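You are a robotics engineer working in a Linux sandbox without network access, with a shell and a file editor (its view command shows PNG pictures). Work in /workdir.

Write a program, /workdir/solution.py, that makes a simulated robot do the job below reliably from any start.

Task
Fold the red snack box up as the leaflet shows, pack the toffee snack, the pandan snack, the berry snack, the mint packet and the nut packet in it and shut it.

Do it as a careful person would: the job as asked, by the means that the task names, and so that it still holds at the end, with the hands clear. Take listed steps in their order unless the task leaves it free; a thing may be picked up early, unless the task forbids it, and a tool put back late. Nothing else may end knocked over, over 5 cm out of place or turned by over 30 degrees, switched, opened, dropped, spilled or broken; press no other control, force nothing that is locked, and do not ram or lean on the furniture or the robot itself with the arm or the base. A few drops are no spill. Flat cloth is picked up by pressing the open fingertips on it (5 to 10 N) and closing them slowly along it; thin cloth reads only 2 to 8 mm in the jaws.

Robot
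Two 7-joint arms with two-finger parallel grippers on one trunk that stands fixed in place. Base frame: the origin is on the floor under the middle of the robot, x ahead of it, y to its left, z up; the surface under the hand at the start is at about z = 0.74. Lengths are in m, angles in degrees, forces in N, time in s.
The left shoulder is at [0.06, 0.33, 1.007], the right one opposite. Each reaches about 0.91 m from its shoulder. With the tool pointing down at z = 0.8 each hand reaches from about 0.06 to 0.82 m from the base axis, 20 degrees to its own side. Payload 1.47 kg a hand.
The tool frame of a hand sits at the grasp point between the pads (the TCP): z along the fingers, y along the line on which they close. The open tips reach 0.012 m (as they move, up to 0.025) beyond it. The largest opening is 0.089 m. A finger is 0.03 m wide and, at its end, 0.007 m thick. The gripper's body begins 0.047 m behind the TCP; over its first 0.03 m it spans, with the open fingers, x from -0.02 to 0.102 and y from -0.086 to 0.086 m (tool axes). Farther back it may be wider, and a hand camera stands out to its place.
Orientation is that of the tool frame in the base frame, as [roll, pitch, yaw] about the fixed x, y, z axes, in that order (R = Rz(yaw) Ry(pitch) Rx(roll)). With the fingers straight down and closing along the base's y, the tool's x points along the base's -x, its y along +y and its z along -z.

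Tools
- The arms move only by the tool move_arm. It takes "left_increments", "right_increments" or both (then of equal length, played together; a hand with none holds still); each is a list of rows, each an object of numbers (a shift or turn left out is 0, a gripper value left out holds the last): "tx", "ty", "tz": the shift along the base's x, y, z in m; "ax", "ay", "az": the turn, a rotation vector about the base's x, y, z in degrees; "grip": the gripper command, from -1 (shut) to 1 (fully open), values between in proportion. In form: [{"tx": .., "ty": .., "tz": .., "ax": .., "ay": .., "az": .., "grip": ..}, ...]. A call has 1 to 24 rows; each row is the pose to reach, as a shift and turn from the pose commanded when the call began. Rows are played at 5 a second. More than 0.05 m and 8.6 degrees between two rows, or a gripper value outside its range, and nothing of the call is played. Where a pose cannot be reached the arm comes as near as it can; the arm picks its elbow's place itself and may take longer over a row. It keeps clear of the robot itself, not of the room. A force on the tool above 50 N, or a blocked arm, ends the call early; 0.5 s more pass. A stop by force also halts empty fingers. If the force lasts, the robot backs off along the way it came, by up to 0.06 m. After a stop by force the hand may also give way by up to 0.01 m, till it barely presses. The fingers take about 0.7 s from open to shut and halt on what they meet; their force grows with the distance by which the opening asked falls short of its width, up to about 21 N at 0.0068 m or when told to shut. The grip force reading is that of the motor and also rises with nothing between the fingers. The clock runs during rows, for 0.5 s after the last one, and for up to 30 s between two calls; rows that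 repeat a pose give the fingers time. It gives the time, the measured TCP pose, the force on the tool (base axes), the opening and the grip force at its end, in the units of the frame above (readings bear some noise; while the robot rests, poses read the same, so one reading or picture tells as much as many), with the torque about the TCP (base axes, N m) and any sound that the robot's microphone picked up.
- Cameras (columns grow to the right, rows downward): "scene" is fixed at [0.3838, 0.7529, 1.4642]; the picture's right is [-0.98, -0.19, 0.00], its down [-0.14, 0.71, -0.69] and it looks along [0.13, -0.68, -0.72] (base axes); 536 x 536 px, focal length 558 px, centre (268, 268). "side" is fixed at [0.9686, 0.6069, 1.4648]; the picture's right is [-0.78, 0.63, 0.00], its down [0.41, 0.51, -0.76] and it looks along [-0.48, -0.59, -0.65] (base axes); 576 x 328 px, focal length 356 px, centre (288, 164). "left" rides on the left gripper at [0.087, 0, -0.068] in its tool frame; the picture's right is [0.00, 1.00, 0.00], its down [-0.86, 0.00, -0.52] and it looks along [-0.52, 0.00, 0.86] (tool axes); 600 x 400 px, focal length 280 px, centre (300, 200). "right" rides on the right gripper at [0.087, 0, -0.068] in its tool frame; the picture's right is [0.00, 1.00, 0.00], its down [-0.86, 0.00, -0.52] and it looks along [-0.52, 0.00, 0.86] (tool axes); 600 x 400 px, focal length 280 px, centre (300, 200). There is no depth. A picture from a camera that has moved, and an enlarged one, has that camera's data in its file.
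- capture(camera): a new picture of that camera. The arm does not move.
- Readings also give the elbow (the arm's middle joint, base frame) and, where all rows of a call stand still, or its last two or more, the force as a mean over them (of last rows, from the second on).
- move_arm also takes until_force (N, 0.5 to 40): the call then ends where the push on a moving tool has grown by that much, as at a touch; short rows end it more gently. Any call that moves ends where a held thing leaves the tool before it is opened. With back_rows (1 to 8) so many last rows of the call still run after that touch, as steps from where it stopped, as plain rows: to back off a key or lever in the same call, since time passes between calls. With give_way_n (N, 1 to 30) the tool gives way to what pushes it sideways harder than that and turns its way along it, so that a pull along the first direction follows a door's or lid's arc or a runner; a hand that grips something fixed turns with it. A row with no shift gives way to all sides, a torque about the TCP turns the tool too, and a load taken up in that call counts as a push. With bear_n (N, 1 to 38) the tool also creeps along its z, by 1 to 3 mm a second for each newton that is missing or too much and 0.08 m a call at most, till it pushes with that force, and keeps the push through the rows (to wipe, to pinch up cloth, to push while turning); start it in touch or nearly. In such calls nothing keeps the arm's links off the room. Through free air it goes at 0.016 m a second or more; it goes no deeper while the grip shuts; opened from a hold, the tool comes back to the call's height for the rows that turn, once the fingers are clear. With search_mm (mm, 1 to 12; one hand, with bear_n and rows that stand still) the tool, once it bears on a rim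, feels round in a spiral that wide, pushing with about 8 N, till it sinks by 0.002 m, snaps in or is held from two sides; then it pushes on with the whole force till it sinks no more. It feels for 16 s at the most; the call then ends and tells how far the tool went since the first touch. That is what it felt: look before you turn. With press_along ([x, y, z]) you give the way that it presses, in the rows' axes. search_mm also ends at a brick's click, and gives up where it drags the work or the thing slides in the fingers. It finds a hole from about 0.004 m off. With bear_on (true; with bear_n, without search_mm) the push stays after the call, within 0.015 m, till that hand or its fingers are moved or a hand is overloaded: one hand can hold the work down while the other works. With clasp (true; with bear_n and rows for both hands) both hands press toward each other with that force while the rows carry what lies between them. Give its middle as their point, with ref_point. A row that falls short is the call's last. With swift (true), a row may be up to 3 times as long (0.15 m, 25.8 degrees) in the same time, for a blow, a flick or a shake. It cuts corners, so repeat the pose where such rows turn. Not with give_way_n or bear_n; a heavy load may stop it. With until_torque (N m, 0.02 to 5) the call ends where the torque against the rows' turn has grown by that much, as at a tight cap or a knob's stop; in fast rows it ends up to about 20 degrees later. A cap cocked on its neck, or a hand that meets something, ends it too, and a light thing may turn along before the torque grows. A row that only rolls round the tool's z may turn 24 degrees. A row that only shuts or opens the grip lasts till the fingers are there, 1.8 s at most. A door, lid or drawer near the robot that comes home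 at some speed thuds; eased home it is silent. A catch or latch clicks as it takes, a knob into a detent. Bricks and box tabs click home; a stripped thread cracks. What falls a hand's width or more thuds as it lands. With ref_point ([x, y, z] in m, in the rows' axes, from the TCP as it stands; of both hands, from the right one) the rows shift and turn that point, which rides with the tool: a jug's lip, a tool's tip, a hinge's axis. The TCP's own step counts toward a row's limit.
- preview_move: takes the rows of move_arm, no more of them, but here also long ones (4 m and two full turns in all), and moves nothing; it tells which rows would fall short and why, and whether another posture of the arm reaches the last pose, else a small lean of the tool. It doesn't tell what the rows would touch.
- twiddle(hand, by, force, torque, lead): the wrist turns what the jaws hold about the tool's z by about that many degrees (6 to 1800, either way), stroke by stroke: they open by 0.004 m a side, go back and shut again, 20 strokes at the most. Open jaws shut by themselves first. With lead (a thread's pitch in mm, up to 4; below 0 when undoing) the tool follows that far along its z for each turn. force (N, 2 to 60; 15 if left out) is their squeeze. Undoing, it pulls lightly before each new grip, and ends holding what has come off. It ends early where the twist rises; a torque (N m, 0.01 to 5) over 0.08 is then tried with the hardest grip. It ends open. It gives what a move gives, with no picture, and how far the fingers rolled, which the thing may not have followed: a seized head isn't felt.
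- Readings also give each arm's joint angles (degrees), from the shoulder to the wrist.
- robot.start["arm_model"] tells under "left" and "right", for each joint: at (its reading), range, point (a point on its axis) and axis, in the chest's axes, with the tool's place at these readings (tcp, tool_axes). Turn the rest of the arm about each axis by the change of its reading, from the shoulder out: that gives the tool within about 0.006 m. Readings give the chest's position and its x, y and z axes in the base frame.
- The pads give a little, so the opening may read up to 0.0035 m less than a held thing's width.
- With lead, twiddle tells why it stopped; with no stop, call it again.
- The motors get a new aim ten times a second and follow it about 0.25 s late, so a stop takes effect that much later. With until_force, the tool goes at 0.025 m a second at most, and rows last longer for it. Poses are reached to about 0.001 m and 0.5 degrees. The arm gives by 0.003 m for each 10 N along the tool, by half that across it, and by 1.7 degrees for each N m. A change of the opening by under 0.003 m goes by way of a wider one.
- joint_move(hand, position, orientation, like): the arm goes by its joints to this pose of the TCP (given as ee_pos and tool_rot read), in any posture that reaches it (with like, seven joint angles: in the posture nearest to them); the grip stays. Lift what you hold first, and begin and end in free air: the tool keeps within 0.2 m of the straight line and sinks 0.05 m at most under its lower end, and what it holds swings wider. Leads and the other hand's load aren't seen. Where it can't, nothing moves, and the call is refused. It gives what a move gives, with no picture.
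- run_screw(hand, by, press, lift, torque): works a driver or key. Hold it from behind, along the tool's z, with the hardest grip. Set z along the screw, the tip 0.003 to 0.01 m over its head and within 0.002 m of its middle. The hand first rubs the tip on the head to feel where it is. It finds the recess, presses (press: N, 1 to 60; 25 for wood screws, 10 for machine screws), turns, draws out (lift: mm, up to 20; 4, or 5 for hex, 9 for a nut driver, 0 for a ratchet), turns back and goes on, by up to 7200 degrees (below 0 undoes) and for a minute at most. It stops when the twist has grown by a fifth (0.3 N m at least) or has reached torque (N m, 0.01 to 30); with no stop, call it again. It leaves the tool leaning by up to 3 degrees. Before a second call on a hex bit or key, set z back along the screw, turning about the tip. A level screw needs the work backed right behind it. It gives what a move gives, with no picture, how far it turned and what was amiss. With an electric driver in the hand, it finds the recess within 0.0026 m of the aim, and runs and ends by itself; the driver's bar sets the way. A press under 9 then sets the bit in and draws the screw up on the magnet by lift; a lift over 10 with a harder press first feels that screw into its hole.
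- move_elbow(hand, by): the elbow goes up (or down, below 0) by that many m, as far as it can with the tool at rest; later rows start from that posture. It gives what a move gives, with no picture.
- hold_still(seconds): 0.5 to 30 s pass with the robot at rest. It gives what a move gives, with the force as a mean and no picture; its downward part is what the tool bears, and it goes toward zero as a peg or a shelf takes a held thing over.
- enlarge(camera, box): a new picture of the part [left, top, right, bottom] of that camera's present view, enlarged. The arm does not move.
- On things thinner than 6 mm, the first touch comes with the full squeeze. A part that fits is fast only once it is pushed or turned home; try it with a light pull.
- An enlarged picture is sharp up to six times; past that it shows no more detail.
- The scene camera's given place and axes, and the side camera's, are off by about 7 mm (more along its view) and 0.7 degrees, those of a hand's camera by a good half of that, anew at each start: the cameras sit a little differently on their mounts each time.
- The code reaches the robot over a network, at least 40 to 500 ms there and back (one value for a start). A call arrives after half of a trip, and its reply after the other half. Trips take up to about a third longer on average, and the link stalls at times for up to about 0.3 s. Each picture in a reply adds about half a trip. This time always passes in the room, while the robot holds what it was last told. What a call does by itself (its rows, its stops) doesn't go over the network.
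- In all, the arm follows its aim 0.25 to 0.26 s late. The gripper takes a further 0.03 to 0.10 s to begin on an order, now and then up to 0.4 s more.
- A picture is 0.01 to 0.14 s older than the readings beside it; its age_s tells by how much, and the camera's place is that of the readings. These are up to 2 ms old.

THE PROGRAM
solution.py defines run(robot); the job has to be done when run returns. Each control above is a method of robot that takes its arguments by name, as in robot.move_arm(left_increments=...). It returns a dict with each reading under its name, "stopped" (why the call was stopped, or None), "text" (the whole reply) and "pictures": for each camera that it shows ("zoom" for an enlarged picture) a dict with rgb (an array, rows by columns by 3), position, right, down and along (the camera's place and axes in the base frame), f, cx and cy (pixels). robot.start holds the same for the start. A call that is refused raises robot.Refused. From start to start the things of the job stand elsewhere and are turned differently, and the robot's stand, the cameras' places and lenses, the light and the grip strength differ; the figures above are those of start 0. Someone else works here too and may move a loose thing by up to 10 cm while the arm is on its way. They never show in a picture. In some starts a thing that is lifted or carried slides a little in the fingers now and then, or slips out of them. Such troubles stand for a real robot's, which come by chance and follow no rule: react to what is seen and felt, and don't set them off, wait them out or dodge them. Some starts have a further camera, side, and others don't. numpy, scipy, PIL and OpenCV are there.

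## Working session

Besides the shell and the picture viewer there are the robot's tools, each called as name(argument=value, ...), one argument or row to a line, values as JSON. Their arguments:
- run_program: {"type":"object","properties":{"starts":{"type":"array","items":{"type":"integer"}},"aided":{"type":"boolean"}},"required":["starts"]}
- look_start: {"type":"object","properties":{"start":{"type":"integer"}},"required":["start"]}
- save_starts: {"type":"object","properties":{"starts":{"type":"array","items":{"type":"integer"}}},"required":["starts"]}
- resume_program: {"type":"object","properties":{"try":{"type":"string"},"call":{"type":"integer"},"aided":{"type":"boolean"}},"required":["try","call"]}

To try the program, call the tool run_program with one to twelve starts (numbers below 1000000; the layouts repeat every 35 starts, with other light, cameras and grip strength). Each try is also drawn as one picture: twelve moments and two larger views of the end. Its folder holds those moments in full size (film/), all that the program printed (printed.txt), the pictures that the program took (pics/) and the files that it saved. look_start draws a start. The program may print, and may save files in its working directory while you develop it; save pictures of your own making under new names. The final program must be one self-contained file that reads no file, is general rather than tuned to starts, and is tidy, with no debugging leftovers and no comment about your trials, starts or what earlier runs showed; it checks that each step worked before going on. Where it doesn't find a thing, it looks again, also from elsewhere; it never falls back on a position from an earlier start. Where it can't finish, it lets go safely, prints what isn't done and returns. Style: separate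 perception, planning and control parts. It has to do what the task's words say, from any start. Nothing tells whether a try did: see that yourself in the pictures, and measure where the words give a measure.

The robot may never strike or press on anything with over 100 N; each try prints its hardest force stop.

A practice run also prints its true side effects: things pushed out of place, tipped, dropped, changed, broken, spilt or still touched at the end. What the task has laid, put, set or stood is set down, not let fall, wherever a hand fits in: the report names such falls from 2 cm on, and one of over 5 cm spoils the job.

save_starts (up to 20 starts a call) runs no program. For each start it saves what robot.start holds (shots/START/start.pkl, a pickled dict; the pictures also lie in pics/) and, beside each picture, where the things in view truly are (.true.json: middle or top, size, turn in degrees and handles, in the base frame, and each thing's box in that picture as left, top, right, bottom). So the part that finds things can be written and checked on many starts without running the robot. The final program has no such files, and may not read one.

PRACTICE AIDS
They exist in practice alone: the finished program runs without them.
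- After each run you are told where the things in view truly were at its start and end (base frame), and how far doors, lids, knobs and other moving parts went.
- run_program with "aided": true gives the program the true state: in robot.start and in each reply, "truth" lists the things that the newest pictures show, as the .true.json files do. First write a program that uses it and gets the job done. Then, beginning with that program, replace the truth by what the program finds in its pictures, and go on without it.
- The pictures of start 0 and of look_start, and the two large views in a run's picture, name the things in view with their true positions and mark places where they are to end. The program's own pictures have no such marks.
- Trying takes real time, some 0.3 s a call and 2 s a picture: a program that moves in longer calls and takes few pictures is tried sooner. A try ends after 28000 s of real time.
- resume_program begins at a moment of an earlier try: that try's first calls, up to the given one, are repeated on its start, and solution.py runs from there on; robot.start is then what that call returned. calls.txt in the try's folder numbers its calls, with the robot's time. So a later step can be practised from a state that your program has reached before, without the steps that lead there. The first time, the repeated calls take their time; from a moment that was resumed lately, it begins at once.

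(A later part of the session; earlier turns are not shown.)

```bash
cd /workdir && cat src/e_job.py
```

```text
# ----------------------------------------------------------------------------
# The job
# ----------------------------------------------------------------------------

class Job:
    def __init__(self, robot, eyes):
        self.arms = Arms(robot)
        self.eyes = eyes
        self.box = None
        self.snacks = {}

    def height(self, above):
        return TABLE + above

    def look(self, *hands):
        self.box = self.eyes.find_box(self.box, hands)

    # -- snacks --

    def park(self, *hands):
        self.arms.travel({hand: parking_pose(hand) for hand in hands}, self.height(0.2))

    def pick(self, name, height):
        """Take a snack, and tell with which hand."""
        arms = self.arms
        for _ in range(6):
            snack = self.snacks[name]
            hand = nearer_hand(snack)
            grasp = grasping_pose(hand, snack)
            arms.travel({hand: grasp.shifted(UP * 0.06)}, self.height(height), {hand: 0.06})
            seen = self.snacks[name] = self.eyes.find_snack(snack, hand)
            if np.linalg.norm(seen.centre - snack.centre) > 0.03:
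                continue
            if distance_from_shoulder(hand, seen.centre) > GRASP_REACH:
                self.draw_nearer(hand, seen)
                continue
            grasp = grasping_pose(hand, seen)
            arms.glide({hand: [grasp.shifted(UP * 0.025)]}, within=0.003)
            if not arms.play({hand: [grasp]}, 0.006):
                arms.stay(hand, 1, opening=seen.size[1] - 0.01)
                if abs(arms.opening(hand) - seen.size[1]) < 0.005:
                    return hand
            arms.move({hand: [(arms.aim[hand], 0.06), arms.aim[hand].shifted(UP * 0.06)]})
        raise Setback(f"the {name} cannot be grasped")

    def draw_nearer(self, hand, snack):
        arms = self.arms
        start, end = drawing_stroke(hand, snack)
        arms.glide({hand: [(start.shifted(UP * 0.04), 0.0), start.shifted(UP * 0.006)]})
        arms.move({hand: [start.shifted(-UP * 0.003), end.shifted(-UP * 0.003)]}, 0.008)
        arms.move({hand: [end.shifted(UP * 0.04)]}, 0.02)
        self.snacks[snack.name] = replace(snack, centre=snack.centre + end.position - start.position)

    def put(self, hand, place, height):
        arms = self.arms
        pose = grasping_pose(hand, place)
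        arms.travel({hand: pose.shifted(UP * 0.012)}, self.height(height), within=0.003)
        arms.move({hand: [pose.shifted(UP * 0.001)]}, 0.004)
        arms.stay(hand, 1, opening=place.size[1] + 0.01)
        arms.glide({hand: [arms.aim[hand].raised_to(self.height(CLEAR_HEIGHT))]})
        self.snacks[place.name] = self.eyes.find_snack(place, hand)

    def clear(self):
        """Set the snacks aside that lie where the blank is to be folded."""
        self.look()
        self.goal = working_place(self.box, self.edge, self.snacks.values())
        areas = busy_areas(self.box, self.goal)
        for name in list(self.snacks):
            snack = self.snacks[name]
            if not in_the_way(snack, self.box, self.goal, 0.008):
                continue
            hand = nearer_hand(snack)
            others = [each for each in self.snacks.values() if each is not snack]
            place = next(filter(self.eyes.is_free, spare_places(hand, snack, areas, others, self.edge)), None)
            if place is None:
                raise Setback(f"there is no room for the {name}")
            self.park(other(hand))
            self.put(self.pick(name, CLEAR_HEIGHT), place, 0.035)

    def pack(self):
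        self.park(*HANDS)
        self.look()
        busy = None
        for index, snack in enumerate(SNACKS):
            if busy not in (None, nearer_hand(self.snacks[snack.name])):
                self.park(busy)
            height = 0.19 if self.box.coordinates(self.snacks[snack.name].centre)[1] > 0 else CLEAR_HEIGHT
            busy = self.pick(snack.name, height)
            self.put(busy, packed_place(self.box, index), height)
        self.park(busy)

    # -- the blank --

    def slide_blank(self):
        """Drag the blank to the table's edge, stroke by stroke, since the fingertips slip on the card."""
        arms = self.arms
        self.look()
        goal = self.goal
        for _ in range(8):
            if blank_in_place(self.box, goal, self.edge):
                return
            strokes = dragging_strokes(self.box, goal)
            arms.travel({hand: path[0] for hand, path in strokes.items()},
                        self.height(0.05), dict.fromkeys(HANDS, 0.0))
            arms.play({hand: path[1:] for hand, path in strokes.items()}, 0.007)
            arms.move({hand: [arms.aim[hand].shifted(UP * 0.06)] for hand in HANDS}, 0.02)
            for hand in HANDS:
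                arms.sync(hand)
            self.look()
        raise Setback("the blank does not slide into place")

    def hold(self, holder, x, y, lean, opening, force, ready, near=False, height=CLEAR_HEIGHT):
        """Press the card down with one hand, with the other waiting at a pose."""
        worker = other(holder)
        pose = holding_pose(self.box, holder, x, y, lean, opening)
        if near:
            self.arms.glide({holder: [(pose.shifted(UP * 0.012), opening), pose.shifted(UP * 0.003)]})
            self.arms.glide({worker: [(Pose.at(self.box.place(0, 320, 85), self.box.heading(0, 1)), 0.0), ready]})
        else:
            self.arms.regroup({holder: pose.shifted(UP * 0.003), worker: ready}, self.height(height),
                              {holder: opening, worker: 0.0})
        self.arms.press(holder, force)
        self.look(worker)

    def scoop(self, hand, crease, radius, lean=10):
        """Raise a panel that overhangs the table's edge."""
        path = scooping_path(crease, radius, lean)
        beside = path[0].shifted(crease.out * 0.024)
        self.arms.glide({hand: [beside.shifted(UP * 0.05)]})
        self.arms.glide({hand: [beside]}, 0.012, within=0.002)
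        self.arms.move({hand: path}, 0.006)

    def prise(self, hand, crease, radius, force):
        """Raise a panel that lies on the table by the friction of a finger pushed against its edge."""
        arms = self.arms
        crease = self.meet_edge(hand, crease)
        start = crease.finger(crease.length - 0.0035, -0.002, -1)
        arms.move({hand: [start]})
        arms.move({hand: prising_path(crease, start, 35)}, bear_n=force, press_along=(-crease.out).tolist())
        arms.sync(hand)
        arms.move({hand: rearing_path(crease, radius)}, 0.005)

    def overfold(self, hand, crease, radius, first, last, leans):
        """Bend a panel past the upright, since the card springs back, and let it return."""
        arms = self.arms
        at = lambda angle: crease.on_face(angle, radius, np.interp(angle, [first, last], leans))
        arms.move({hand: [at(angle) for angle in steps(first, last, 6)]})
        arms.wait(4)
        arms.move({hand: [at(angle) for angle in steps(last, 95, 12)] + [crease.finger(0.035, radius, leans[0])]}, 0.015)
        arms.glide({hand: [arms.aim[hand].raised_to(self.height(CLEAR_HEIGHT))]})

    def near_side(self):
        hand, holder = self.box.lid_hand, self.box.front_hand
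        crease = lambda: Crease.of(self.box, "near side")
        self.hold(holder, 35, 0, 20, 0.06, 20, crease().finger(0.065, CLEAR_HEIGHT, 5))
        self.scoop(hand, crease(), 0.037)
        self.overfold(hand, crease(), 0.037, 80, 163, (12, 20))
        self.arms.unpress(holder)

    def far_side(self):
        hand, holder = self.box.front_hand, self.box.lid_hand
        crease = lambda: Crease.of(self.box, "far side")
        self.hold(holder, -12, 0, 20, 0.05, 28, crease().finger(0.06, CLEAR_HEIGHT))
        self.prise(hand, crease(), 0.04, 13)
        self.overfold(hand, crease(), 0.04, 80, 155, (0, 15))
        self.arms.unpress(holder)

    def ears(self, e, last):
        arms = self.arms
        hand, holder = (self.box.lid_hand, self.box.front_hand)[::e]
        self.hold(holder, 0, -50 * e, 12, 0.07, 28,
                  ear_path(self.box, -1, e, [-50])[0].raised_to(self.height(CLEAR_HEIGHT)))
        for s in (-1, 1):
            path = [eased(hand, pose) for pose in ear_path(self.box, s, e, [-65, *steps(-65, last, 10)])]
            arms.travel({hand: path[0]}, self.height(0.08))
            arms.move({hand: path})
            arms.wait(3)
            arms.move({hand: [eased(hand, pose) for pose in ear_path(self.box, s, e, steps(last, 35, 15))]})
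            arms.glide({hand: [arms.aim[hand].raised_to(self.height(0.08))]})
        arms.unpress(holder)

    def front_ears(self):
        self.ears(-1, 120)

    def back_ears(self):
        self.ears(1, 127)

    def front_up(self):
        arms = self.arms
        hand, holder = self.box.front_hand, self.box.lid_hand
        crease = lambda: Crease.of(self.box, "front wall", length=0.1115)
        self.hold(holder, 0, 35, 20, 0.0, 30, crease().finger(0.12, CLEAR_HEIGHT))
        self.hoist(hand, crease(), 80)

    def hoist(self, hand, crease, last):
        """Raise a long panel: by friction till it stands off the table by itself, then with a deeper hold."""
        arms = self.arms
        crease = self.meet_edge(hand, crease)
        path = hoisting_path(crease, arc_angles(crease, 0, 45), 0.002, 0.0045)
        for i in range(0, len(path), 6):
            arms.move({hand: path[i:i + 6]})
        arms.wait(1.5)
        first = math.degrees(0.019 / crease.length)
        path = hoisting_path(crease, arc_angles(crease, first, last), 0.016, 0.0025)
        arms.move({hand: [*hoisting_path(crease, steps(45, 33, 3), 0.002, 0.002),
                          crease.finger(crease.length + 0.01, crease.length * sin(30)),
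                          crease.finger(crease.length + 0.01, 0.01)]}, 0.02)
        arms.move({hand: [path[0].shifted(crease.out * 0.008), path[0]]}, 0.004)
        for i in range(0, len(path), 6):
            arms.move({hand: path[i:i + 6]})
        return path

    def front_over(self):
        arms, box = self.arms, self.box
        hand, holder = box.front_hand, box.lid_hand
        for pose in rolling_path(box):
            arms.move({hand: [pose]}, 0.005)
        if arms.force(hand) @ box.way(0, 1) < 1: raise Setback('missed')
        arms.move({hand: [locking_pose(box, -59, 71, 0)]})
        locked = any(self.press_home(hand, *manner) for manner in ((7, 14, ()), (10, 19, (56, 60, 64, 68)), (10, 23, (56, 60, 64, 68))))
        arms.move({hand: [locking_pose(box, -58, 65, 3), locking_pose(box, -45, 68, 0), locking_pose(box, -45, 128, 0)]}, 0.01)
        arms.unpress(holder)
        if not locked:
            raise Setback("the tabs do not click home")

    def press_home(self, hand, lean, push, rising):
        """Keep the inner wall pushed against the ears and press the wall top down; tell whether the tabs click."""
        arms, box = self.arms, self.box
        clicks, y = arms.clicks, -68
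        for z in (*rising, 61, 54, *range(48, 22, -3)):
            arms.move({hand: [locking_pose(box, y, z, lean)]}, 0.003)
            force = arms.force(hand)
            if force[2] > 35 or (force[2] > 29 and arms.clicks > clicks):
                break
            y -= np.clip((push - force @ box.way(0, 1)) / 2, -2, 4)
        return arms.clicks > clicks

    def back_wall(self):
        arms = self.arms
        hand, holder = self.box.lid_hand, self.box.front_hand
        crease = lambda: Crease.of(self.box, "back wall", length=0.2515)
        self.hold(holder, 0, 0, 10, 0.06, 25, crease().finger(0.26, CLEAR_HEIGHT))
        path = self.hoist(hand, crease(), 102)
        arms.wait(3)
        arms.move({hand: path[:-26:-2]})
        arms.glide({hand: [crease().finger(0.26, 0.17)]})
        arms.unpress(holder)

    def meet_edge(self, hand, crease):
        """Feel along the table for a flat panel's edge, and correct the places of the box and the crease by it."""
        arms = self.arms
        at = lambda beyond, height: crease.finger(crease.length + beyond, height, -1)
        arms.glide({hand: [at(0.008, 0.02), at(0.008, 0.003)]}, within=0.002)
        arms.sync(hand)
        arms.move({hand: [at(0.008, -0.002)]}, 0.0012)
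        for depth in (0.004, 0.0065, 0.009, 0.0115):
            arms.move({hand: [at(-depth, -0.002)]}, 0.0012)
            out, up = crease.coordinates(arms.pose(hand))
            if arms.force(hand) @ crease.out > 6.5 and up < 0.002:
                error = crease.out * (out + 0.001 - crease.length)
                self.box = replace(self.box, centre=self.box.centre + error)
                return replace(crease, origin=crease.origin + error)
        raise Setback("the finger does not find the card's edge")

    def lay_back(self):
        arms = self.arms
        hand = self.box.front_hand
        path = rocking_path(self.box, hand, 200, 20, 0.05, 70)
        arms.travel({hand: path[0]}, self.height(0.14), {hand: 0.05})
        arms.move({hand: path})
        self.look(hand)

    def far_wing(self):
        hand, holder = self.box.lid_hand, self.box.front_hand
        crease = lambda: Crease.of(self.box, "far wing")
        self.hold(holder, -15, 220, 20, 0.05, 28, crease().finger(0.052, CLEAR_HEIGHT), True)
        self.prise(hand, crease(), 0.034, 14)
        self.overfold(hand, crease(), 0.034, 80, 165, (0, 10))
        self.arms.unpress(holder, 0.01)

    def flap(self):
        hand, holder = self.box.lid_hand, self.box.front_hand
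        crease = lambda: Crease.of(self.box, "flap")
        self.hold(holder, 0, 180, 20, 0.05, 28, crease().finger(0.053, CLEAR_HEIGHT), True)
        self.prise(hand, crease(), 0.034, 16)
        self.overfold(hand, crease(), 0.034, 80, 180, (0, 0))
        self.arms.unpress(holder, 0.01)

    def near_wing(self):
        hand, holder = self.box.front_hand, self.box.lid_hand
        crease = lambda: Crease.of(self.box, "near wing")
        self.hold(holder, 30, 225, 20, 0.05, 20, crease().finger(0.06, CLEAR_HEIGHT, 5), height=0.16)
        self.scoop(hand, crease(), 0.032)
        self.overfold(hand, crease(), 0.032, 80, 170, (12, 20))
        self.arms.unpress(holder, 0.01)

    def stand_up(self):
        arms, box = self.arms, self.box
        hand = box.front_hand
        at = lambda y, z: Pose.at(box.place(0, y, z), box.heading(0, -1))
        self.park(box.lid_hand)
        arms.travel({hand: at(130, 125)}, self.height(0.15), {hand: 0.0})
        arms.move({hand: [at(45, 125), at(-30, 110)]}, 0.008)
        arms.wait(1)
        self.look(hand)

    def shut(self):
        arms = self.arms
        self.look()
        box = self.box
        hand, holder = box.lid_hand, box.front_hand
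        rest = box.folds["back wall"]
        if rest < 20: raise Setback('back wall down')
        path = shutting_path(box, rest, rest, 150)
        out = box.way(0, -1)
        holding = Pose.at(box.place(0, -78, 58), azimuth(out), out * 25, BACK_CORNER)
        arms.regroup({holder: holding.shifted(UP * 0.004), hand: path[0].shifted(box.way(0, 0.02))}, self.height(0.2),
                     dict.fromkeys(HANDS, 0.0))
        arms.press(holder, 10)
        for i in range(0, len(path), 4):
            arms.move({hand: path[i:i + 4]})
        self.look(hand, holder)
        arms.unpress(holder)
        arms.glide({holder: [arms.aim[holder].shifted(out * 0.05)]})
        for pose in shutting_path(box, rest, 150, 184):
            arms.move({hand: [pose]}, 0.005)
        self.look(holder)
        arms.wait(3)
        arms.move({hand: [arms.aim[hand].shifted(UP * 0.08)]}, 0.006)
        arms.wait(3)

    PHASES = ("clear slide_blank near_side far_side front_ears back_ears front_up front_over back_wall lay_back "
              "far_wing flap near_wing stand_up pack shut").split()
```

```bash
cd /workdir && cat build.py dev.py sm.py tr.py exps.py sheet.py; ls runs | tail -20; cat ortho.py lib.py
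```

```text
import glob,sys
code='\n\n'.join(open(f).read() for f in sorted(glob.glob('/workdir/src/*.py')))
open('/workdir/prog.py','w').write(code)
if sys.argv[1:]==['final']: open('/workdir/solution.py','w').write(code)
else:
    a=dict(x.split('=') for x in sys.argv[1:])
    open('/workdir/solution.py','w').write(f"import sys; sys.path.insert(0,'/workdir')\nimport dev\ndef run(robot): dev.run(robot,**{a!r})\n")
    if 'at' in a:
        import pickle,prog
        r,ph=a['at'].split(':')
        for d in glob.glob(f'/workdir/runs/{int(r):03d}_*/state_{ph}.pkl'): print('resume',d.split('/')[-2],'call',pickle.load(open(d,'rb'))['calls'])
import re,sys,pickle,glob,json,traceback,numpy as np,importlib
import prog; importlib.reload(prog)
from prog import *
EDGE={0.32:(0,1,5,6,14,17,21,25,28),0.37:(3,9,10,18,30,32,34),0.418:(2,7,13,15,20,22,23,24,26,27,29,31,33),0.465:(4,8,11,16,19),0.51:(12,)}
AB={'left side':'ls','right side':'rs','left front ear':'lfe','right front ear':'rfe','left back ear':'lbe','right back ear':'rbe','front wall':'F','wall top':'T','inner wall':'I','back wall':'B','lid':'L','left lid wing':'lw','right lid wing':'rw','lid flap':'fl'}
class Spy:
    def __init__(s,robot):
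        s.r=robot; s.start=robot.start; s.Refused=robot.Refused; s.calls=0; s.watch=(); s.truth={}; s.job=None; s.shown={}; s.f=open('trace.txt','w'); s.tf=open('truth.jsonl','w'); s.take(robot.start); s.last=robot.start
    def take(s,r):
        for t in r.get('truth') or []: s.truth[t['name'].replace('red snack box ','')]=t
    def log(s,*a): print(*a,file=s.f,flush=True)
    def __getattr__(s,name):
        def call(**kw):
            r=getattr(s.r,name)(**kw); s.calls+=1; s.take(r)
            who='.'.join([f.name for f in traceback.extract_stack() if f.filename.endswith('prog.py') and f.name not in('play','move','run','<lambda>')][-3:])
            line=f'{s.calls} {who}'
            if 'left_ee_pos' in r:
                s.last=r; line+=f" t{r['t']:.0f}"
                for h in HANDS:
                    f=np.array(r[h+'_wrist_force'])
                    if h+'_increments' in kw or np.linalg.norm(f)>2:
                        p=Pose.from_reading(r[h+'_ee_pos'],r[h+'_tool_rot']); w=r[h+'_grip_width']; q=p.point(vec(0,0,tip_length(w)))
                        b=s.job.box
                        if b is not None: q=b.coordinates(q); f=np.array([f@b.way(*a) for a in np.eye(3)])
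                        else: q=q*1000
                        line+=f" {h[0].upper()}({q[0]:.0f},{q[1]:.0f},{q[2]:.1f})"+(f"w{w*1000:.0f}" if w>0.001 else '')+(f"f({f[0]:.1f},{f[1]:.1f},{f[2]:.1f})" if np.linalg.norm(f)>1.5 else '')
                for h in HANDS:
                    q=r[h+'_joint angles']
                    if h+'_increments' in kw and (abs(q[2])>50 or abs(q[6])>165 or q[3]>172): line+=f' {h[0]}q{[round(x) for x in q]}'.replace(', ',',')
                if r['stopped']: line+=' STOP '+r['stopped'][:80]
                for k in r:
                    if 'sound' in k or 'heard' in k: line+=f' {k}={r[k]}'
                for k in('click','thud','crack'):
                    if k in r['text']: line+=' *'+k
            else:
                line+=f' {name} {kw.get("camera")}'; print(json.dumps([s.calls,r.get('truth')]),file=s.tf,flush=True)
            for t in r.get('truth') or []:
                n=t['name'].replace('red snack box ','')
                if 'now' in t and (abs(t['now']-s.shown.get(n,0))>1.5 or AB[n] in s.watch and 'left_ee_pos' in r): s.shown[n]=t['now']; line+=f" {AB[n]}={t['now']:.0f}"
                if 'snack box' not in t['name'] and 'centre' in t:
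                    v=np.array(t['centre'])
                    if np.abs(v-s.shown.get(n,v)).max()>0.003 and ('left_ee_pos' not in r): line+=f" {n.split()[0]}{t['centre']}{t['yaw']:.0f}/{t['tilt']}"; s.shown[n]=v
                    s.shown.setdefault(n,v)
                if n=='red snack box':
                    v=np.array(t['centre']+[t['yaw']/300,t['tilt']/300])
                    if np.abs(v-s.shown.get(n,0)).max()>0.0015: s.shown[n]=v; line+=f" box{t['centre']}{t['yaw']:.0f}/{t['tilt']}"
            for l in r['text'].split('\n'):
                if 'allow a turn' not in l and not l.startswith('stopped') and not re.match(r'(t|left_[a-z_ ]*|right_[a-z_ ]*|chest[a-z ]*):',l) and l.strip() and 'left_ee_pos' in r: line+=' | '+l[:200]
            s.log(line); return r
        return call
class TruthEyes:
    def __init__(s,spy): s.spy=spy
    def find_box(s,box,hands):
        for h in hands: s.spy.capture(camera=h)
        s.spy.capture(camera='scene')
        T=s.spy.truth; t=T['red snack box']; side=1 if abs(t['yaw'])<90 else -1
        yaw=wrap(t['yaw'],180); c=vec(*t['centre'][:2],0.74)
        if t['tilt']>5:
            b=T['back wall']; yaw=wrap(azimuth(b['axis']),180); side=box.lid_side
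            c=vec(*b['pivot'][:2],0.74)-level(yaw+90)*side*0.0815
        return Box(c,yaw,side,{'back wall':T['back wall']['now']} if 'back wall' in T else {})
    def is_free(s,place): return max(abs(p[1]) for p in footprint(place))<(0.56 if s.spy.job.edge>.5 else 0.47) and max(p[0] for p in footprint(place))<s.spy.job.edge+0.30
    def find_snack(s,snack,hand=None):
        if hand: s.spy.capture(camera=hand)
        t=s.spy.truth[snack.name]
        return replace(snack,centre=vec(*t['centre'][:2],t['foot_top_z'][0]),yaw=t['yaw']+(90 if 'packet' in snack.name else 0))
def run(robot,at=None,to=None,first=None,exp=None):
    spy=Spy(robot); job=Job(spy,TruthEyes(spy)); spy.job=job; ph=list(Job.PHASES)
    import os,ortho
    layout=int(os.getcwd().split('start')[-1].split('_')[0])%35
    job.edge=[e for e in EDGE if layout in EDGE[e]][0]; spy.truth={**ortho.truth(layout),**spy.truth}
    job.snacks={k.name:job.eyes.find_snack(k) for k in SNACKS if k.name in spy.truth}
    if at:
        r,p=at.split(':'); st=pickle.load(open(glob.glob(f'/workdir/runs/{int(r):03d}_start'+os.getcwd().split('start')[-1])[0]+f'/state_{p}.pkl','rb'))
        job.__dict__.update(st['job']); job.arms.aim=st['aim']; job.arms.reading=st['reading']; spy.calls=st['calls']; spy.truth={**st['truth'],**spy.truth}; spy.shown=st['shown']
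        ph=ph[ph.index(first):] if first else ph[ph.index(p)+1:]
    if exp:
        import exps; ph=ph if to else []
        try: getattr(exps,exp)(job,spy)
        except Setback as e: spy.log('SETBACK',e); ph=[]
    for p in ph:
        try: getattr(job,p)()
        except Setback as e: print('SETBACK in',p,e); spy.log('SETBACK',e); break
        spy.log('==',p,' '.join(f"{AB[n]}={t['now']:.0f}" for n,t in spy.truth.items() if 'now' in t and abs(t['now'])>3))
        rd={k:v for k,v in job.arms.reading.items() if k!='pictures'}
        pickle.dump(dict(job={k:v for k,v in job.__dict__.items() if k not in('arms','eyes')},aim=job.arms.aim,reading=rd,calls=spy.calls,truth=spy.truth,shown=spy.shown),open(f'state_{p}.pkl','wb'))
        if p==to: break
    spy.capture(camera='scene')
import sys,glob,re
n=sys.argv[1] if len(sys.argv)>1 else sorted(glob.glob('/workdir/runs/*_start*'))[-1].split('/')[-1][:3]
for d in sorted(glob.glob(f'/workdir/runs/{int(n):03d}_*')):
    print('#',d.split('/')[-1]); L=open(d+'/trace.txt').read().splitlines(); prev={}; out=[]
    for i,l in enumerate(L):
        if l.startswith('=='):
            w=l.split(); cur=dict(x.split('=') for x in w[2:]); t=[m for m in (re.search(r' t(\d+) ',x) for x in L[:i]) if m]
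            out.append(f"{w[1]}@{t[-1].group(1) if t else 0}"+''.join(f' {k}{v}' for k,v in cur.items() if abs(float(v)-float(prev.get(k,0)))>2)); prev=cur
        elif 'SETBACK' in l or ('STOP' in l and 'held thing' not in l) or 'out of reach' in l or 'heard' in l: out.append('\n   !'+re.sub(r' [LR]\([^)]*\)(w\d+)?','',l)[:170]+'\n')
    print(' | '.join(out))
    q=[l.split()[0] for l in L if re.search(r' [lr]q\[',l)]
    if q: print('  posture flags at calls',q[0],'..',q[-1],len(q))
import sys,glob,re
r,s=sys.argv[1].split(':'); d=glob.glob(f'/workdir/runs/{int(r):03d}_start{s}')[0]
pat=sys.argv[2] if len(sys.argv)>2 else '.'
prev={}
for l in open(d+'/trace.txt'):
    l=l.rstrip(); m=re.match(r'\d+',l)
    if re.fullmatch(r'\d+-\d+',pat):
        a,b=map(int,pat.split('-'))
        if not m or not a<=int(m.group())<=b: continue
    elif not re.search(pat,l.split(' t')[0]): continue
    if re.search(r'capture \w+$',l): continue
    def cut(m):
        p=[float(x) for x in m.group(2).split(',')]; q=prev.get(m.group(1)); prev[m.group(1)]=p
        if q and max(abs(x-y) for x,y in zip(p,q))<1.6 and 'f(' in m.group() and abs(float(m.group().split(',')[-1][:-1]))>12: return ''
        return m.group()
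    l=re.sub(r' ([LR])\(([^)]*)\)(w\d+)?(f\([^)]*\))?',cut,l)
    if len(sys.argv)<4: l=re.sub(r' [lr]q\[[^]]*\]','',l)
    l=re.sub(r'^(\d+) (\S*\.)?(\w+\.\w+)',r'\1 \3',l).replace('stopped in ','').replace('the commanded pose','')
    print(l[:170])
from prog import *
def shift(job,spy):
    job.slide_blank()
def over1(job,spy):
    arms, box = job.arms, job.box
    hand, holder = box.front_hand, box.lid_hand
    arms.move({hand: [straddling_pose(box, -95, 95, 0, 0.0), straddling_pose(box, -92, 95, 20, 0.05)]})
    spy.capture(camera=hand)
    for a0,a1 in ((0,30),(30,50),(50,70),(70,90)):
        arms.move({hand: [straddling_pose(box, -86 + 42 * sin(a), 56 + 40 * cos(a), 20, 0.05) for a in steps(a0, a1, 8)]})
        spy.capture(camera=hand)
    spy.capture(camera=holder)
    for a, lean, opening in ((20, 15, 0.046), (40, 10, 0.039)):
        arms.move({hand: [straddling_pose(box, -74 + 32 * cos(a), 55 - 34 * sin(a), lean, opening)]}, 0.004)
        spy.capture(camera=hand)
    spy.capture(camera=holder)
def over2(job,spy):
    arms, box = job.arms, job.box
    hand, holder = box.front_hand, box.lid_hand
    P=lambda y,z,lean,x: Pose.at(box.place(0,y,z),box.heading(0,-1),box.way(0,-1)*lean,TIP+vec(x*MM,0,0))
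    for p in ((-95,104,0,0),(-65,104,0,0),(-45,104,0,0),(-45,97,0,0),(-36,85,3,0),(-30,71,6,0),(-43,58,10,15),(-43,45,10,15),(-50,31,5,15),(-62,22,0,15),(-72,19,0,15),(-76,18,0,15)):
        arms.move({hand:[P(*p)]},0.004)
        if p[1] in (97,71,45,22,18): spy.capture(camera=hand)
    arms.move({hand:[P(-55,20,0,15),P(-55,85,0,15)]},0.01)
    spy.capture(camera=hand)
def over3(job,spy):
    arms, box = job.arms, job.box; spy.watch='F T I lfe ls'.split()
    hand, holder = box.front_hand, box.lid_hand
    P=lambda y,z,lean,x: Pose.at(box.place(0,y,z),box.heading(0,-1),box.way(0,-1)*lean,TIP+vec(x*MM,0,0))
    arms.move({hand:[P(-95,104,0,0),P(-45,104,0,0)]},0.006)
    for p in ((-49,98,0,0),(-56,95,0,0),(-45,85,0,0),(-37,71,3,0),(-49,55,8,15),(-49,43,8,15),(-54,30,5,15),(-63,21,0,15),(-72,18,0,15),(-76,18,0,15)):
        arms.move({hand:[P(*p)]},0.004)
        if p[1] in (95,55,30,18): spy.capture(camera=hand)
        if np.linalg.norm(arms.force(hand))>28: return
    arms.move({hand:[P(-55,20,0,15),P(-55,85,0,15)]},0.01)
    spy.capture(camera=hand)
def click1(job,spy):
    arms, box = job.arms, job.box; spy.watch='F T I'.split(); spy.calls=121
    hand, holder = box.front_hand, box.lid_hand
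    P=lambda y,z,lean,x: Pose.at(box.place(0,y,z),box.heading(0,-1),box.way(0,-1)*lean,TIP+vec(x*MM,0,0))
    arms.aim[hand]=replace(P(-76,18,0,15),heading=arms.aim[hand].heading)
    spy.capture(camera=hand)
    for p in ((-78,15,0,15),(-80,12,0,15),(-82,9,0,15),(-84,7,0,15)):
        arms.move({hand:[P(*p)]},0.002)
        if np.linalg.norm(arms.force(hand))>22: break
    spy.capture(camera=hand)
    arms.move({hand:[P(-60,10,0,15)]},0.005)
    spy.capture(camera=hand)
def over4(job,spy):
    arms, box = job.arms, job.box; spy.watch='F T I rfe rs'.split()
    hand, holder = box.front_hand, box.lid_hand
    P=lambda y,z,lean,x: Pose.at(box.place(0,y,z),box.heading(0,-1),box.way(0,-1)*lean,TIP+vec(x*MM,0,0))
    arms.move({hand:[P(-95,104,0,0),P(-45,104,0,0)]},0.006)
    spy.capture(camera=hand)
    for p in ((-45,96,0,0),(-35,84,0,0),(-28,70,3,0),(-41,55,8,15),(-41,42,8,15),(-48,29,5,15),(-61,20,0,15),(-72,17,0,15),(-80,12,0,15)):
        arms.move({hand:[P(*p)]},0.004)
        if np.linalg.norm(arms.force(hand))>28: return
    arms.move({hand:[P(-55,20,0,15),P(-55,85,0,15)]},0.01)
    spy.capture(camera=hand)
def click2(job,spy):
    arms, box = job.arms, job.box; spy.watch='F T I'.split(); spy.calls=117
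    hand, holder = box.front_hand, box.lid_hand
    P=lambda y,z,lean,x: Pose.at(box.place(0,y,z),box.heading(0,-1),box.way(0,-1)*lean,TIP+vec(x*MM,0,0))
    Q=lambda y,z: Pose.at(box.place(0,y,z),box.heading(1,0))
    arms.aim[hand]=replace(P(-80,12,0,15),heading=arms.aim[hand].heading)
    arms.move({hand:[P(-74,28,0,15)]},0.005)
    arms.move({hand:[Q(-59,28)]})
    arms.move({hand:[Q(-65,28)]},0.003)
    spy.capture(camera=hand); spy.enlarge(camera='scene',box=[380,160,470,250])
    for z in (23,19,16,13,10,7,4,1):
        arms.move({hand:[Q(-65,z)]},0.002)
        if np.linalg.norm(arms.force(hand))>32: break
    spy.capture(camera=hand)
    arms.move({hand:[Q(-60,25),Q(-45,25)]},0.005)
    spy.capture(camera=hand)
def over5(job,spy):
    arms, box = job.arms, job.box; spy.watch='F T I rfe rs'.split()
    hand, holder = box.front_hand, box.lid_hand
    P=lambda y,z,lean,x: Pose.at(box.place(0,y,z),box.heading(0,-1),box.way(0,-1)*lean,TIP+vec(x*MM,0,0))
    arms.move({hand:[P(-95,104,0,0),P(-45,104,0,0)]},0.006)
    spy.capture(camera=hand)
    for p in ((-48,96,0,0),(-72,84,0,0),(-70,72,0,0),(-62,63,0,0)):
        arms.move({hand:[P(*p)]},0.004)
    arms.wait(3)
    for p in ((-56,72,0,0),(-36,72,0,0),(-22,63,5,0),(-37,52,8,15),(-39,40,8,15),(-48,29,5,15),(-61,20,0,15),(-72,17,0,15),(-77,13,0,15),(-80,9,0,15)):
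        arms.move({hand:[P(*p)]},0.004)
        if np.linalg.norm(arms.force(hand))>28: return
    arms.move({hand:[P(-55,20,0,15)]},0.01)
    spy.capture(camera=hand)
def over6(job,spy):
    arms, box = job.arms, job.box; spy.watch='F T I rfe rs'.split()
    hand, holder = box.front_hand, box.lid_hand
    P=lambda y,z,lean,x: Pose.at(box.place(0,y,z),box.heading(0,-1),box.way(0,-1)*lean,TIP+vec(x*MM,0,0))
    arms.move({hand:[P(-95,104,0,0),P(-55,104,0,0),P(-59,96,0,0),P(-82,84,0,0),P(-82,72,0,0),P(-78,62,0,0)]},0.004)
    arms.wait(3); spy.capture(camera=hand)
    for p in ((-62,69,0,0),(-42,70,0,0),(-30,63,5,0),(-43,52,8,15),(-43,40,8,15),(-50,29,5,15),(-61,20,0,15),(-72,17,0,15),(-77,13,0,15),(-80,9,0,15)):
        arms.move({hand:[P(*p)]},0.004)
        if np.linalg.norm(arms.force(hand))>28: return
    arms.move({hand:[P(-55,20,0,15)]},0.01)
    spy.capture(camera=hand)
def click3(job,spy):
    arms, box = job.arms, job.box; spy.watch='F T I'.split(); spy.calls=126
    hand, holder = box.front_hand, box.lid_hand
    Q=lambda y,z: Pose.at(box.place(0,y,z),box.heading(1,0))
    arms.aim[hand]=Q(-65,13)
    for y,z in ((-68,8),(-70,3),(-72,-1),(-73,-5),(-74,-8),(-75,-11),(-76,-14),(-77,-17)):
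        arms.move({hand:[Q(y,z)]},0.002)
        if np.linalg.norm(arms.force(hand))>40: break
    spy.capture(camera=hand)
    arms.move({hand:[Q(-62,22),Q(-45,25)]},0.005)
    spy.capture(camera=hand)
def click4(job,spy):
    arms, box = job.arms, job.box; spy.watch='F T I'.split(); spy.calls=126
    hand, holder = box.front_hand, box.lid_hand
    Q=lambda y,z,l=0: Pose.at(box.place(0,y,z),box.heading(1,0),box.way(0,1)*l)
    arms.aim[hand]=Q(-65,13)
    for y,z,l in ((-66,18,4),(-70,18,4),(-73,18,4),(-73,13,4),(-73,9,4),(-74,5,4),(-74,1,4),(-75,-3,4),(-75,-7,4),(-76,-11,4)):
        arms.move({hand:[Q(y,z,l)]},0.002)
        if np.linalg.norm(arms.force(hand))>40 or 'click' in arms.reading['text']: break
    print(arms.reading['text'])
    spy.capture(camera=hand)
    arms.move({hand:[Q(-62,22),Q(-45,25)]},0.005)
    spy.capture(camera=hand)
def click5(job,spy):
    arms, box = job.arms, job.box; spy.watch='F T I'.split(); spy.calls=121
    hand, holder = box.front_hand, box.lid_hand
    Q=lambda y,z,l=0: Pose.at(box.place(0,y,z+43),box.heading(1,0),box.way(0,1)*l,TIP-vec(0,0,0.043))
    arms.aim[hand]=locking_pose(box,-75,2)
    for y,z,l in ((-72,2,6),(-73,1,8),(-74,-1,9),(-74,-4,10),(-74,-8,10),(-74,-12,10)):
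        arms.move({hand:[Q(y,z,l)]},0.002)
        print(spy.calls,{k:spy.truth[k]['now'] for k in('front wall','wall top','inner wall')},arms.reading[hand+'_tool_rot'])
        if np.linalg.norm(arms.force(hand))>38: break
    spy.capture(camera=hand)
    arms.move({hand:[Q(-58,22),Q(-45,25)]},0.005)
import sys,glob
import os
if os.path.exists("/workdir/pics/a.jpg"): os.remove("/workdir/pics/a.jpg")
from PIL import Image,ImageDraw
# sheet.py cols scale files...
cols=int(sys.argv[1]); sc=float(sys.argv[2]); fs=sys.argv[3:]
ims=[Image.open(f).convert('RGB') for f in fs]
ims=[i.resize((int(i.width*sc),int(i.height*sc)),Image.LANCZOS) for i in ims]
w=max(i.width for i in ims); h=max(i.height for i in ims)
im=Image.new('RGB',(w*cols,h*((len(ims)+cols-1)//cols)))
for k,(i,f) in enumerate(zip(ims,fs)):
    ImageDraw.Draw(i).text((3,3),f.split('/')[-1][:-4],fill='yellow'); im.paste(i,((k%cols)*w,(k//cols)*h))
im.save('/workdir/pics/a.jpg',quality=90); print(im.size)
052_start3
053_start11
053_start18
053_start3
054_start0
054_start1
054_start12
054_start16
054_start2
054_start3
055_start0
055_start1
055_start16
055_start3
055_start33
056_start0
056_start1
056_start3
056_start33
056_start4
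import json,pickle,numpy as np,cv2
from lib import *
from PIL import Image
def load(f):
    d=json.load(open(f[:-4]+'.json')); d={k:A(v) if isinstance(v,list) else v for k,v in d.items()}
    d['rgb']=A(Image.open(f).convert('RGB')); return d
def ortho(pic,c,yaw,xr,yr,res,z=0.7415):
    xs=np.arange(xr[0],xr[1],res); ys=np.arange(yr[0],yr[1],res)
    X,Y=np.meshgrid(xs,ys,indexing='ij')   # rows: x, cols: y
    R=rv([0,0,yaw]); P=np.stack([X,Y,0*X],-1).reshape(-1,3)@R.T+A([c[0],c[1],z])
    uv=project(pic,P).reshape(*X.shape,2).astype(np.float32)-0.5
    return cv2.remap(pic['rgb'],uv[...,0],uv[...,1],cv2.INTER_LINEAR)
def truth(s):
    import glob
    th={}
    for f in glob.glob(f'/workdir/shots/{s}/pics/*.true.json'):
        for t in json.load(open(f))['things']: th[t['name'].replace('red snack box ','')]=t
    return th
if __name__=='__main__':
    im=np.zeros((7*250,5*350,3),np.uint8)
    for s in range(35):
        d=pickle.load(open(f'shots/{s}/start.pkl','rb')); b=truth(s)['red snack box']
        o=ortho(d['pictures']['scene'],[0,0],0,(0.2,1.2),(-0.7,0.7),0.004)[:250,:350].copy()
        for x in range(0,250,25): o[x,::10]=255
        cv2.putText(o,str(s),(5,20),0,0.7,(255,255,0),2)
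        im[(s//5)*250:(s//5+1)*250,(s%5)*350:(s%5+1)*350]=o
    Image.fromarray(im).save('pics/a.jpg',quality=88)
import numpy as np, math
from scipy.spatial.transform import Rotation as Rot
A=np.array
def rpy(v): return Rot.from_euler('xyz',v,degrees=True).as_matrix()
def rv(v): return Rot.from_rotvec(v,degrees=True).as_matrix()
def unit(v): v=A(v,float); return v/np.linalg.norm(v)
def frame(z,x=None,y=None):
    z=unit(z)
    if x is not None:
        x=A(x,float); x=unit(x-z*(x@z)); y=np.cross(z,x)
    else:
        y=A(y,float); y=unit(y-z*(y@z)); x=np.cross(y,z)
    return np.column_stack([x,y,z])
DOWN=frame([0,0,-1],x=[-1,0,0])
class Bot:
    def __init__(s,robot):
        s.r=robot; s.last=robot.start; s.cmd={}; s.truth={}; s.take(robot.start)
        for h in('left','right'): s.sync(h)
    def take(s,r):
        if 'left_ee_pos' in r: s.last=r
        for t in r.get('truth',[]) or []: s.truth[t['name'].replace('red snack box ','')]=t
        return r
    def sync(s,h): s.cmd[h]=(A(s.last[h+'_ee_pos']),rpy(s.last[h+'_tool_rot']))
    def pose(s,h): return A(s.last[h+'_ee_pos']),rpy(s.last[h+'_tool_rot'])
    def force(s,h): return A(s.last[h+'_wrist_force'])
    def play(s,paths,step=0.04,turn=7.5,**kw):
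        """paths: hand -> list of (pos,R,grip) of equal length; played in sync"""
        hs=list(paths); n=len(paths[hs[0]]); rows={h:[] for h in hs}
        prev={h:s.cmd[h] for h in hs}
        for i in range(n):
            k=1
            for h in hs:
                p,R,g=paths[h][i]; p0,R0=prev[h]
                k=max(k,math.ceil(np.linalg.norm(p-p0)/step),math.ceil(np.degrees(Rot.from_matrix(R@R0.T).magnitude())/turn))
            for h in hs:
                p,R,g=paths[h][i]; p0,R0=prev[h]; w=Rot.from_matrix(R@R0.T).as_rotvec()
                for j in range(1,k+1): rows[h].append((p0+(p-p0)*j/k,Rot.from_rotvec(w*j/k).as_matrix()@R0,g))
                prev[h]=(p,R)
        N=len(rows[hs[0]])
        for a in range(0,N,24):
            args={}
            for h in hs:
                p0,R0=s.cmd[h]; L=[]
                for p,R,g in rows[h][a:a+24]:
                    d=p-p0; w=Rot.from_matrix(R@R0.T).as_rotvec(degrees=True)
                    row=dict(zip(('tx','ty','tz','ax','ay','az'),map(float,[*d,*w])))
                    if g is not None: row['grip']=float(g)
                    L.append(row)
                args[h+'_increments']=L
            r=s.take(s.r.move_arm(**args,**kw))
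            for h in hs:
                s.cmd[h]=rows[h][min(a+24,N)-1][:2]
                if r['stopped'] or np.linalg.norm(s.pose(h)[0]-s.cmd[h][0])>0.01:
                    print('  !',h,str(r['stopped'])[:70],'off',np.round(s.pose(h)[0]-s.cmd[h][0],4)); s.sync(h)
            if r['stopped']: break
        return r
    def go(s,h,p,R=None,g=None,**kw):
        return s.play({h:[(A(p,float),s.cmd[h][1] if R is None else R,g)]},**kw)
def gw(w): return w/0.089*2-1
def project(pic,P):
    d=np.atleast_2d(P)-pic['position']; z=d@pic['along']
    return np.column_stack([pic['cx']+pic['f']*(d@pic['right'])/z,pic['cy']+pic['f']*(d@pic['down'])/z])
def zoom(b,cam,P,half):
    pic=b.r.start['pictures'].get(cam) if not hasattr(b,'cams') else b.cams[cam]
    u,v=project(pic,P)[0]; H,W=pic['rgb'].shape[:2]
    hw=half*W/H
    u=min(max(u,hw),W-hw); v=min(max(v,half),H-half)
    return b.take(b.r.enlarge(camera=cam,box=[int(u-hw),int(v-half),int(u+hw),int(v+half)]))
def tip(w): return 0.012-0.042+math.sqrt(0.055**2-(w/2-0.009)**2)
class Arm:
    def __init__(s,start,h):
        m=start['arm_model'][h]; c=A(start['chest position']); s.q0=A(m['at']); s.lim=A(m['range'])
        s.pt=A(m['point'])+c; s.ax=A([unit(a) for a in m['axis']]); s.p0=A(m['tcp'])+c
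        s.R0=Rot.from_matrix(A(m['tool_axes']).T).as_matrix()
        s.K=[A([[0,-a[2],a[1]],[a[2],0,-a[0]],[-a[1],a[0],0]]) for a in s.ax]
    def fk(s,q):
        R=np.eye(3); t=np.zeros(3); P=[];X=[]
        for i,d in enumerate(np.radians(q-s.q0)):
            P.append(R@s.pt[i]+t); X.append(R@s.ax[i])
            Ri=np.eye(3)+math.sin(d)*s.K[i]+(1-math.cos(d))*s.K[i]@s.K[i]
            t=t+R@(s.pt[i]-Ri@s.pt[i]); R=R@Ri
        return R@s.p0+t,R@s.R0,A(P),A(X)
    def ik(s,p,R,q=None,n=80):
        if q is None:
            az=np.degrees(math.atan2(p[1]-s.pt[0][1],p[0]-s.pt[0][0]))*s.ax[0][2]
            best=None
            for j7 in(-120,0,120):
                r=s.ik(p,R,A([az,20,0,90,0,70,j7],float))
                if best is None or r[1]+1e-6*abs(r[0][6])<best[1]+1e-6*abs(best[0][6]): best=r
            return best
        q=A(q,float)
        for it in range(n):
            pp,RR,P,X=s.fk(q); e=np.r_[p-pp,0.3*Rot.from_matrix(R@RR.T).as_rotvec()]
            J=np.vstack([np.cross(X,pp-P).T,0.3*X.T]); Ji=J.T@np.linalg.inv(J@J.T+1e-4*np.eye(6))
            z=np.zeros(7); z[2]=-0.3*np.radians(q[2])*(it<n-15)
            d=Ji@e+z-Ji@(J@z); d*=min(1,0.3/np.abs(d).max()) if np.abs(d).max()>0 else 1
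            q=np.clip(q+np.degrees(d),s.lim[:,0]+3,s.lim[:,1]-3)
        return q,np.linalg.norm(e)
def jump(b,h,p,R):
    if not hasattr(b,'arms'): b.arms={k:Arm(b.r.start,k) for k in('left','right')}
    q,e=b.arms[h].ik(A(p),R)
    r=b.take(b.r.joint_move(hand=h,position=[float(x) for x in p],orientation=[float(x) for x in Rot.from_matrix(R).as_euler('xyz',degrees=True)],like=[float(x) for x in q]))
    b.sync(h)
    return r
def angles(b,r=None):
    T=r['truth'] if r else b.truth.values()
    return ' '.join(f"{''.join(w[0] for w in t['name'].split()[3:])}={t['now']:.1f}" for t in T if 'now' in t and abs(t['now'])>1.5)
def boxpose(b):
    t=b.truth['red snack box']; return A(t['centre'][:2]+[0.74]),rv([0,0,t['yaw']])
def st(b,h):
    L=b.last; return f"{h[0]} p{np.round(b.pose(h)[0]*1000,1)} f{L[h+'_wrist_force']} w{L[h+'_grip_width']}"
def still(b,h,n=3,**kw): return b.play({h:[(*b.cmd[h],None)]*n},**kw)
def creep(b,h,p,R=None,n=3,**kw):
    R=b.cmd[h][1] if R is None else R
    return b.play({h:[(A(p),R,None)]*n},**kw)
```

View /workdir/start0/pics/000_scene.png

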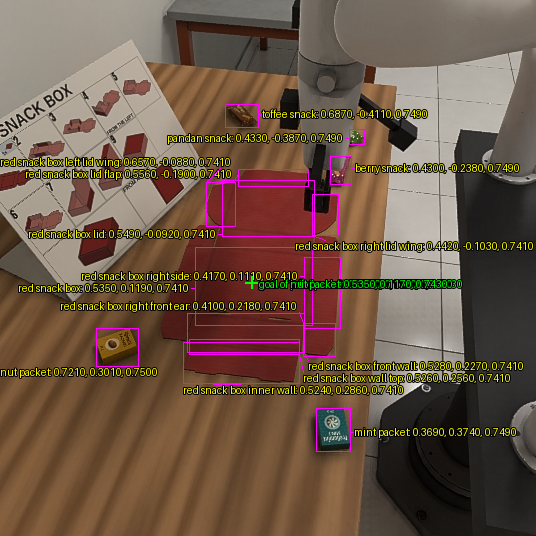

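```bash
cd /workdir && python sm.py 56 && python tr.py 56:33 'back_wall|hoist' | tail -42
```

```text
# 056_start0
clear@27 | slide_blank@45 | 
   !33 near_side.overfold t73f(-0.9,-1.0,2.7) rq[129,46,-66,128,48,31,-150] STOP stopped in row 13 (left hand): the force on the tool passed its limit at 50 N (t box[0.422, 0
 | 
   !SETBACK a move was stopped: stopped in row 13 (left hand): the force on the tool passed its limit at 50 N (the readings are from after the stop); the commanded pose is no

  posture flags at calls 9 .. 33 17
# 056_start1
clear@22 | slide_blank@32 | near_side@68 lfe-27 lbe-27 ls88 | far_side@117 rfe-16 rbe-16 rs86 | front_ears@161 lfe79 rfe77 ls84 rs82 | back_ears@201 lbe83 rbe83 | front_up@231 I8 T8 F72 lfe85 rs78 | 
   !130 front_over.<genexpr>.press_home t260f(-0.5,-8.5,20.2)f(-5.0,13.1,21.8) heard=click, click *click I=99 T=81 ls=89 | heard: click, click
 | front_over@267 I99 T80 F90 lfe90 rfe90 ls89 rs89 | back_wall@326 B4 | lay_back@333 L7 | far_wing@379 rw97 | flap@420 L9 fl101 | near_wing@461 B3 lw94 L6 | stand_up@478 L11 | pack@583 | 
   !SETBACK back wall down

# 056_start3
clear@28 | slide_blank@49 | near_side@89 lfe-20 lbe-20 ls87 | far_side@143 rfe-11 rs84 rbe-11 | front_ears@186 lfe81 ls83 rfe80 rs80 | back_ears@228 lbe86 rbe82 | front_up@263 lfe86 T8 I7 F72 | 
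   !138 front_over.<genexpr>.press_home t294f(-2.4,-2.2,26.5)f(-7.4,12.5,22.3) heard=click, click *click I=99 T=81 ls=89 | heard: click, click
 | front_over@301 lfe90 ls89 T80 I99 F90 rfe90 rs89 | back_wall@363 | lay_back@370 L6 | far_wing@418 rw96 | flap@464 L9 fl101 | near_wing@506 lw94 L5 | stand_up@524 L10 | pack@658 lbe83 | 
   !SETBACK back wall down

  posture flags at calls 20 .. 275 32
# 056_start33
clear@0 | slide_blank@27 | near_side@69 lbe-23 lfe-23 ls88 | far_side@126 rfe-12 rs85 rbe-12 | front_ears@172 lfe80 rfe80 rs82 ls85 | back_ears@217 lbe84 ls82 rbe83 | front_up@255 I7 T7 F73 rfe86 | 
   !122 front_over.<genexpr>.press_home t287f(-1.1,-4.5,28.8)f(-7.3,14.7,23.3) rq[-114,-23,135,132,16,34,11] heard=click, click *click I=99 T=81 | heard: click, click
 | front_over@296 lfe90 I98 T82 F90 rfe90 rs89 ls89 | back_wall@362 B11 | lay_back@369 L9 | far_wing@418 rw97 | flap@467 L12 fl101 | near_wing@513 lw94 L6 | stand_up@532 L12 | pack@671 | 
   !SETBACK back wall down

  posture flags at calls 3 .. 215 101
# 056_start4
clear@26 | slide_blank@44 | near_side@82 lbe-18 ls86 lfe-18 | far_side@132 rfe-12 rs84 rbe-12 | front_ears@175 ls83 lfe79 rfe80 rs80 | back_ears@215 lbe84 rbe83 | front_up@246 lfe86 I7 T7 F74 | 
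   !133 front_over.<genexpr>.press_home t275f(0.2,-6.1,27.9)f(-7.5,14.2,21.7) heard=click, click *click I=100 T=80 | heard: click, click
 | front_over@282 ls89 lfe90 I98 T81 F90 rfe90 rs89 | back_wall@341 B16 | lay_back@348 L14 | far_wing@389 rw98 | flap@432 fl101 | near_wing@472 lw93 | stand_up@490 B22 L24 fl86 | pack@605 | 
   !SETBACK the right hand finds nothing to press on

  posture flags at calls 5 .. 299 31
90 meet_edge.glide t228 L(2,23,7.8)f(-4.4,1.2,32.9) R(-1,-214,1.7)
91 meet_edge.glide t229 R(1,-217,4.4)
92 hoist.meet_edge t231 R(0,-217,0.3)f(-1.5,0.2,3.3)
93 hoist.meet_edge t234 R(-0,-207,0.4)f(-0.1,-6.2,5.6)
94 hoist.meet_edge t235 R(-0,-207,0.4)f(-0.9,-9.0,5.6)
95 front_up.hoist t238 R(0,-206,11.7)f(0.2,-7.3,1.3) I=2 T=2 F=4
96 front_up.hoist t240 R(-0,-185,64.4)f(-0.5,-5.4,1.5) I=12 T=13 F=24
97 front_up.hoist t241 R(-0,-172,78.0)f(-0.1,-3.1,2.3) F=33
98 hoist.wait t244 R(-0,-173,77.7)f(0.3,-4.6,2.4)
99 front_up.hoist t246 R(0,-218,10.7)f(-0.1,-1.4,0.8) I=1 T=0 F=13
100 front_up.hoist t248 R(0,-205,3.9)f(-0.9,-2.7,0.5)
101 front_up.hoist t250 R(-0,-185,50.6) I=5 T=6 F=32
102 front_up.hoist t252 R(-1,-134,90.1) box[0.482, -0.135, 0.741]-2/0 I=7 T=8 F=64 ls=81 rfe=83
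103 front_up.hoist t255 R(0,-117,94.6) F=73 rfe=86
129 hold.press t306 R(-1,13,5.2)w61f(-1.4,-0.1,11.6)
130 hold.press t308
133 meet_edge.glide t311 L(-1,355,4.3) R(-3,15,4.8)w63f(-4.5,-0.8,31.0)
134 hoist.meet_edge t313 L(-0,356,0.2)f(-4.0,-0.0,6.2)
135 hoist.meet_edge t316 L(1,348,0.5)f(-0.4,5.8,5.6)
136 hoist.meet_edge t318 L(1,348,0.6)f(-2.7,7.6,7.3)
137 back_wall.hoist t320 L(1,347,9.7)f(1.0,4.5,0.0)
138 back_wall.hoist t322 L(-0,337,66.2)f(-0.6,6.2,0.6) B=7
139 back_wall.hoist t324 L(0,310,126.8)f(0.6,2.8,0.3) fl=3 B=14
140 back_wall.hoist t326 L(-1,271,175.0) B=0
141 hoist.wait t329
142 back_wall.hoist t332 L(1,359,9.6) fl=1
143 back_wall.hoist t334 L(-0,346,1.6)f(-1.1,1.8,-0.1)
144 back_wall.hoist t336 L(-0,337,53.7)f(0.4,3.8,1.1) box[0.484, -0.138, 0.741]-3/0 B=5
145 back_wall.hoist t339 L(0,311,113.4)f(0.2,2.5,-0.1) fl=3 B=13
146 back_wall.hoist t341 L(-1,269,164.8)f(-0.6,1.3,0.9) B=21
147 back_wall.hoist t344 L(-0,219,203.1) B=29
148 back_wall.hoist t346 L(1,157,227.3) B=38
149 back_wall.hoist t348 L(1,92,233.6) B=48 lbe=86 rbe=86
150 back_wall.hoist t350 L(-0,46,227.9) lbe=84 rbe=83 B=11
151 back_wall.wait t354
152 back_wall t357 L(0,277,155.8) fl=1
153 back_wall.glide t359 L(-2,358,167.5)
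154 back_wall.unpress t360 R(-2,13,9.8)w60 STOP row 4 (right hand): the held thing left the tool; 
155 back_wall.unpress t362 R(-3,16,33.4)w60
== back_wall lbe=84 B=11 lfe=90 I=98 T=82 F=90 rfe=90 rs=89 ls=89 rbe=83
```

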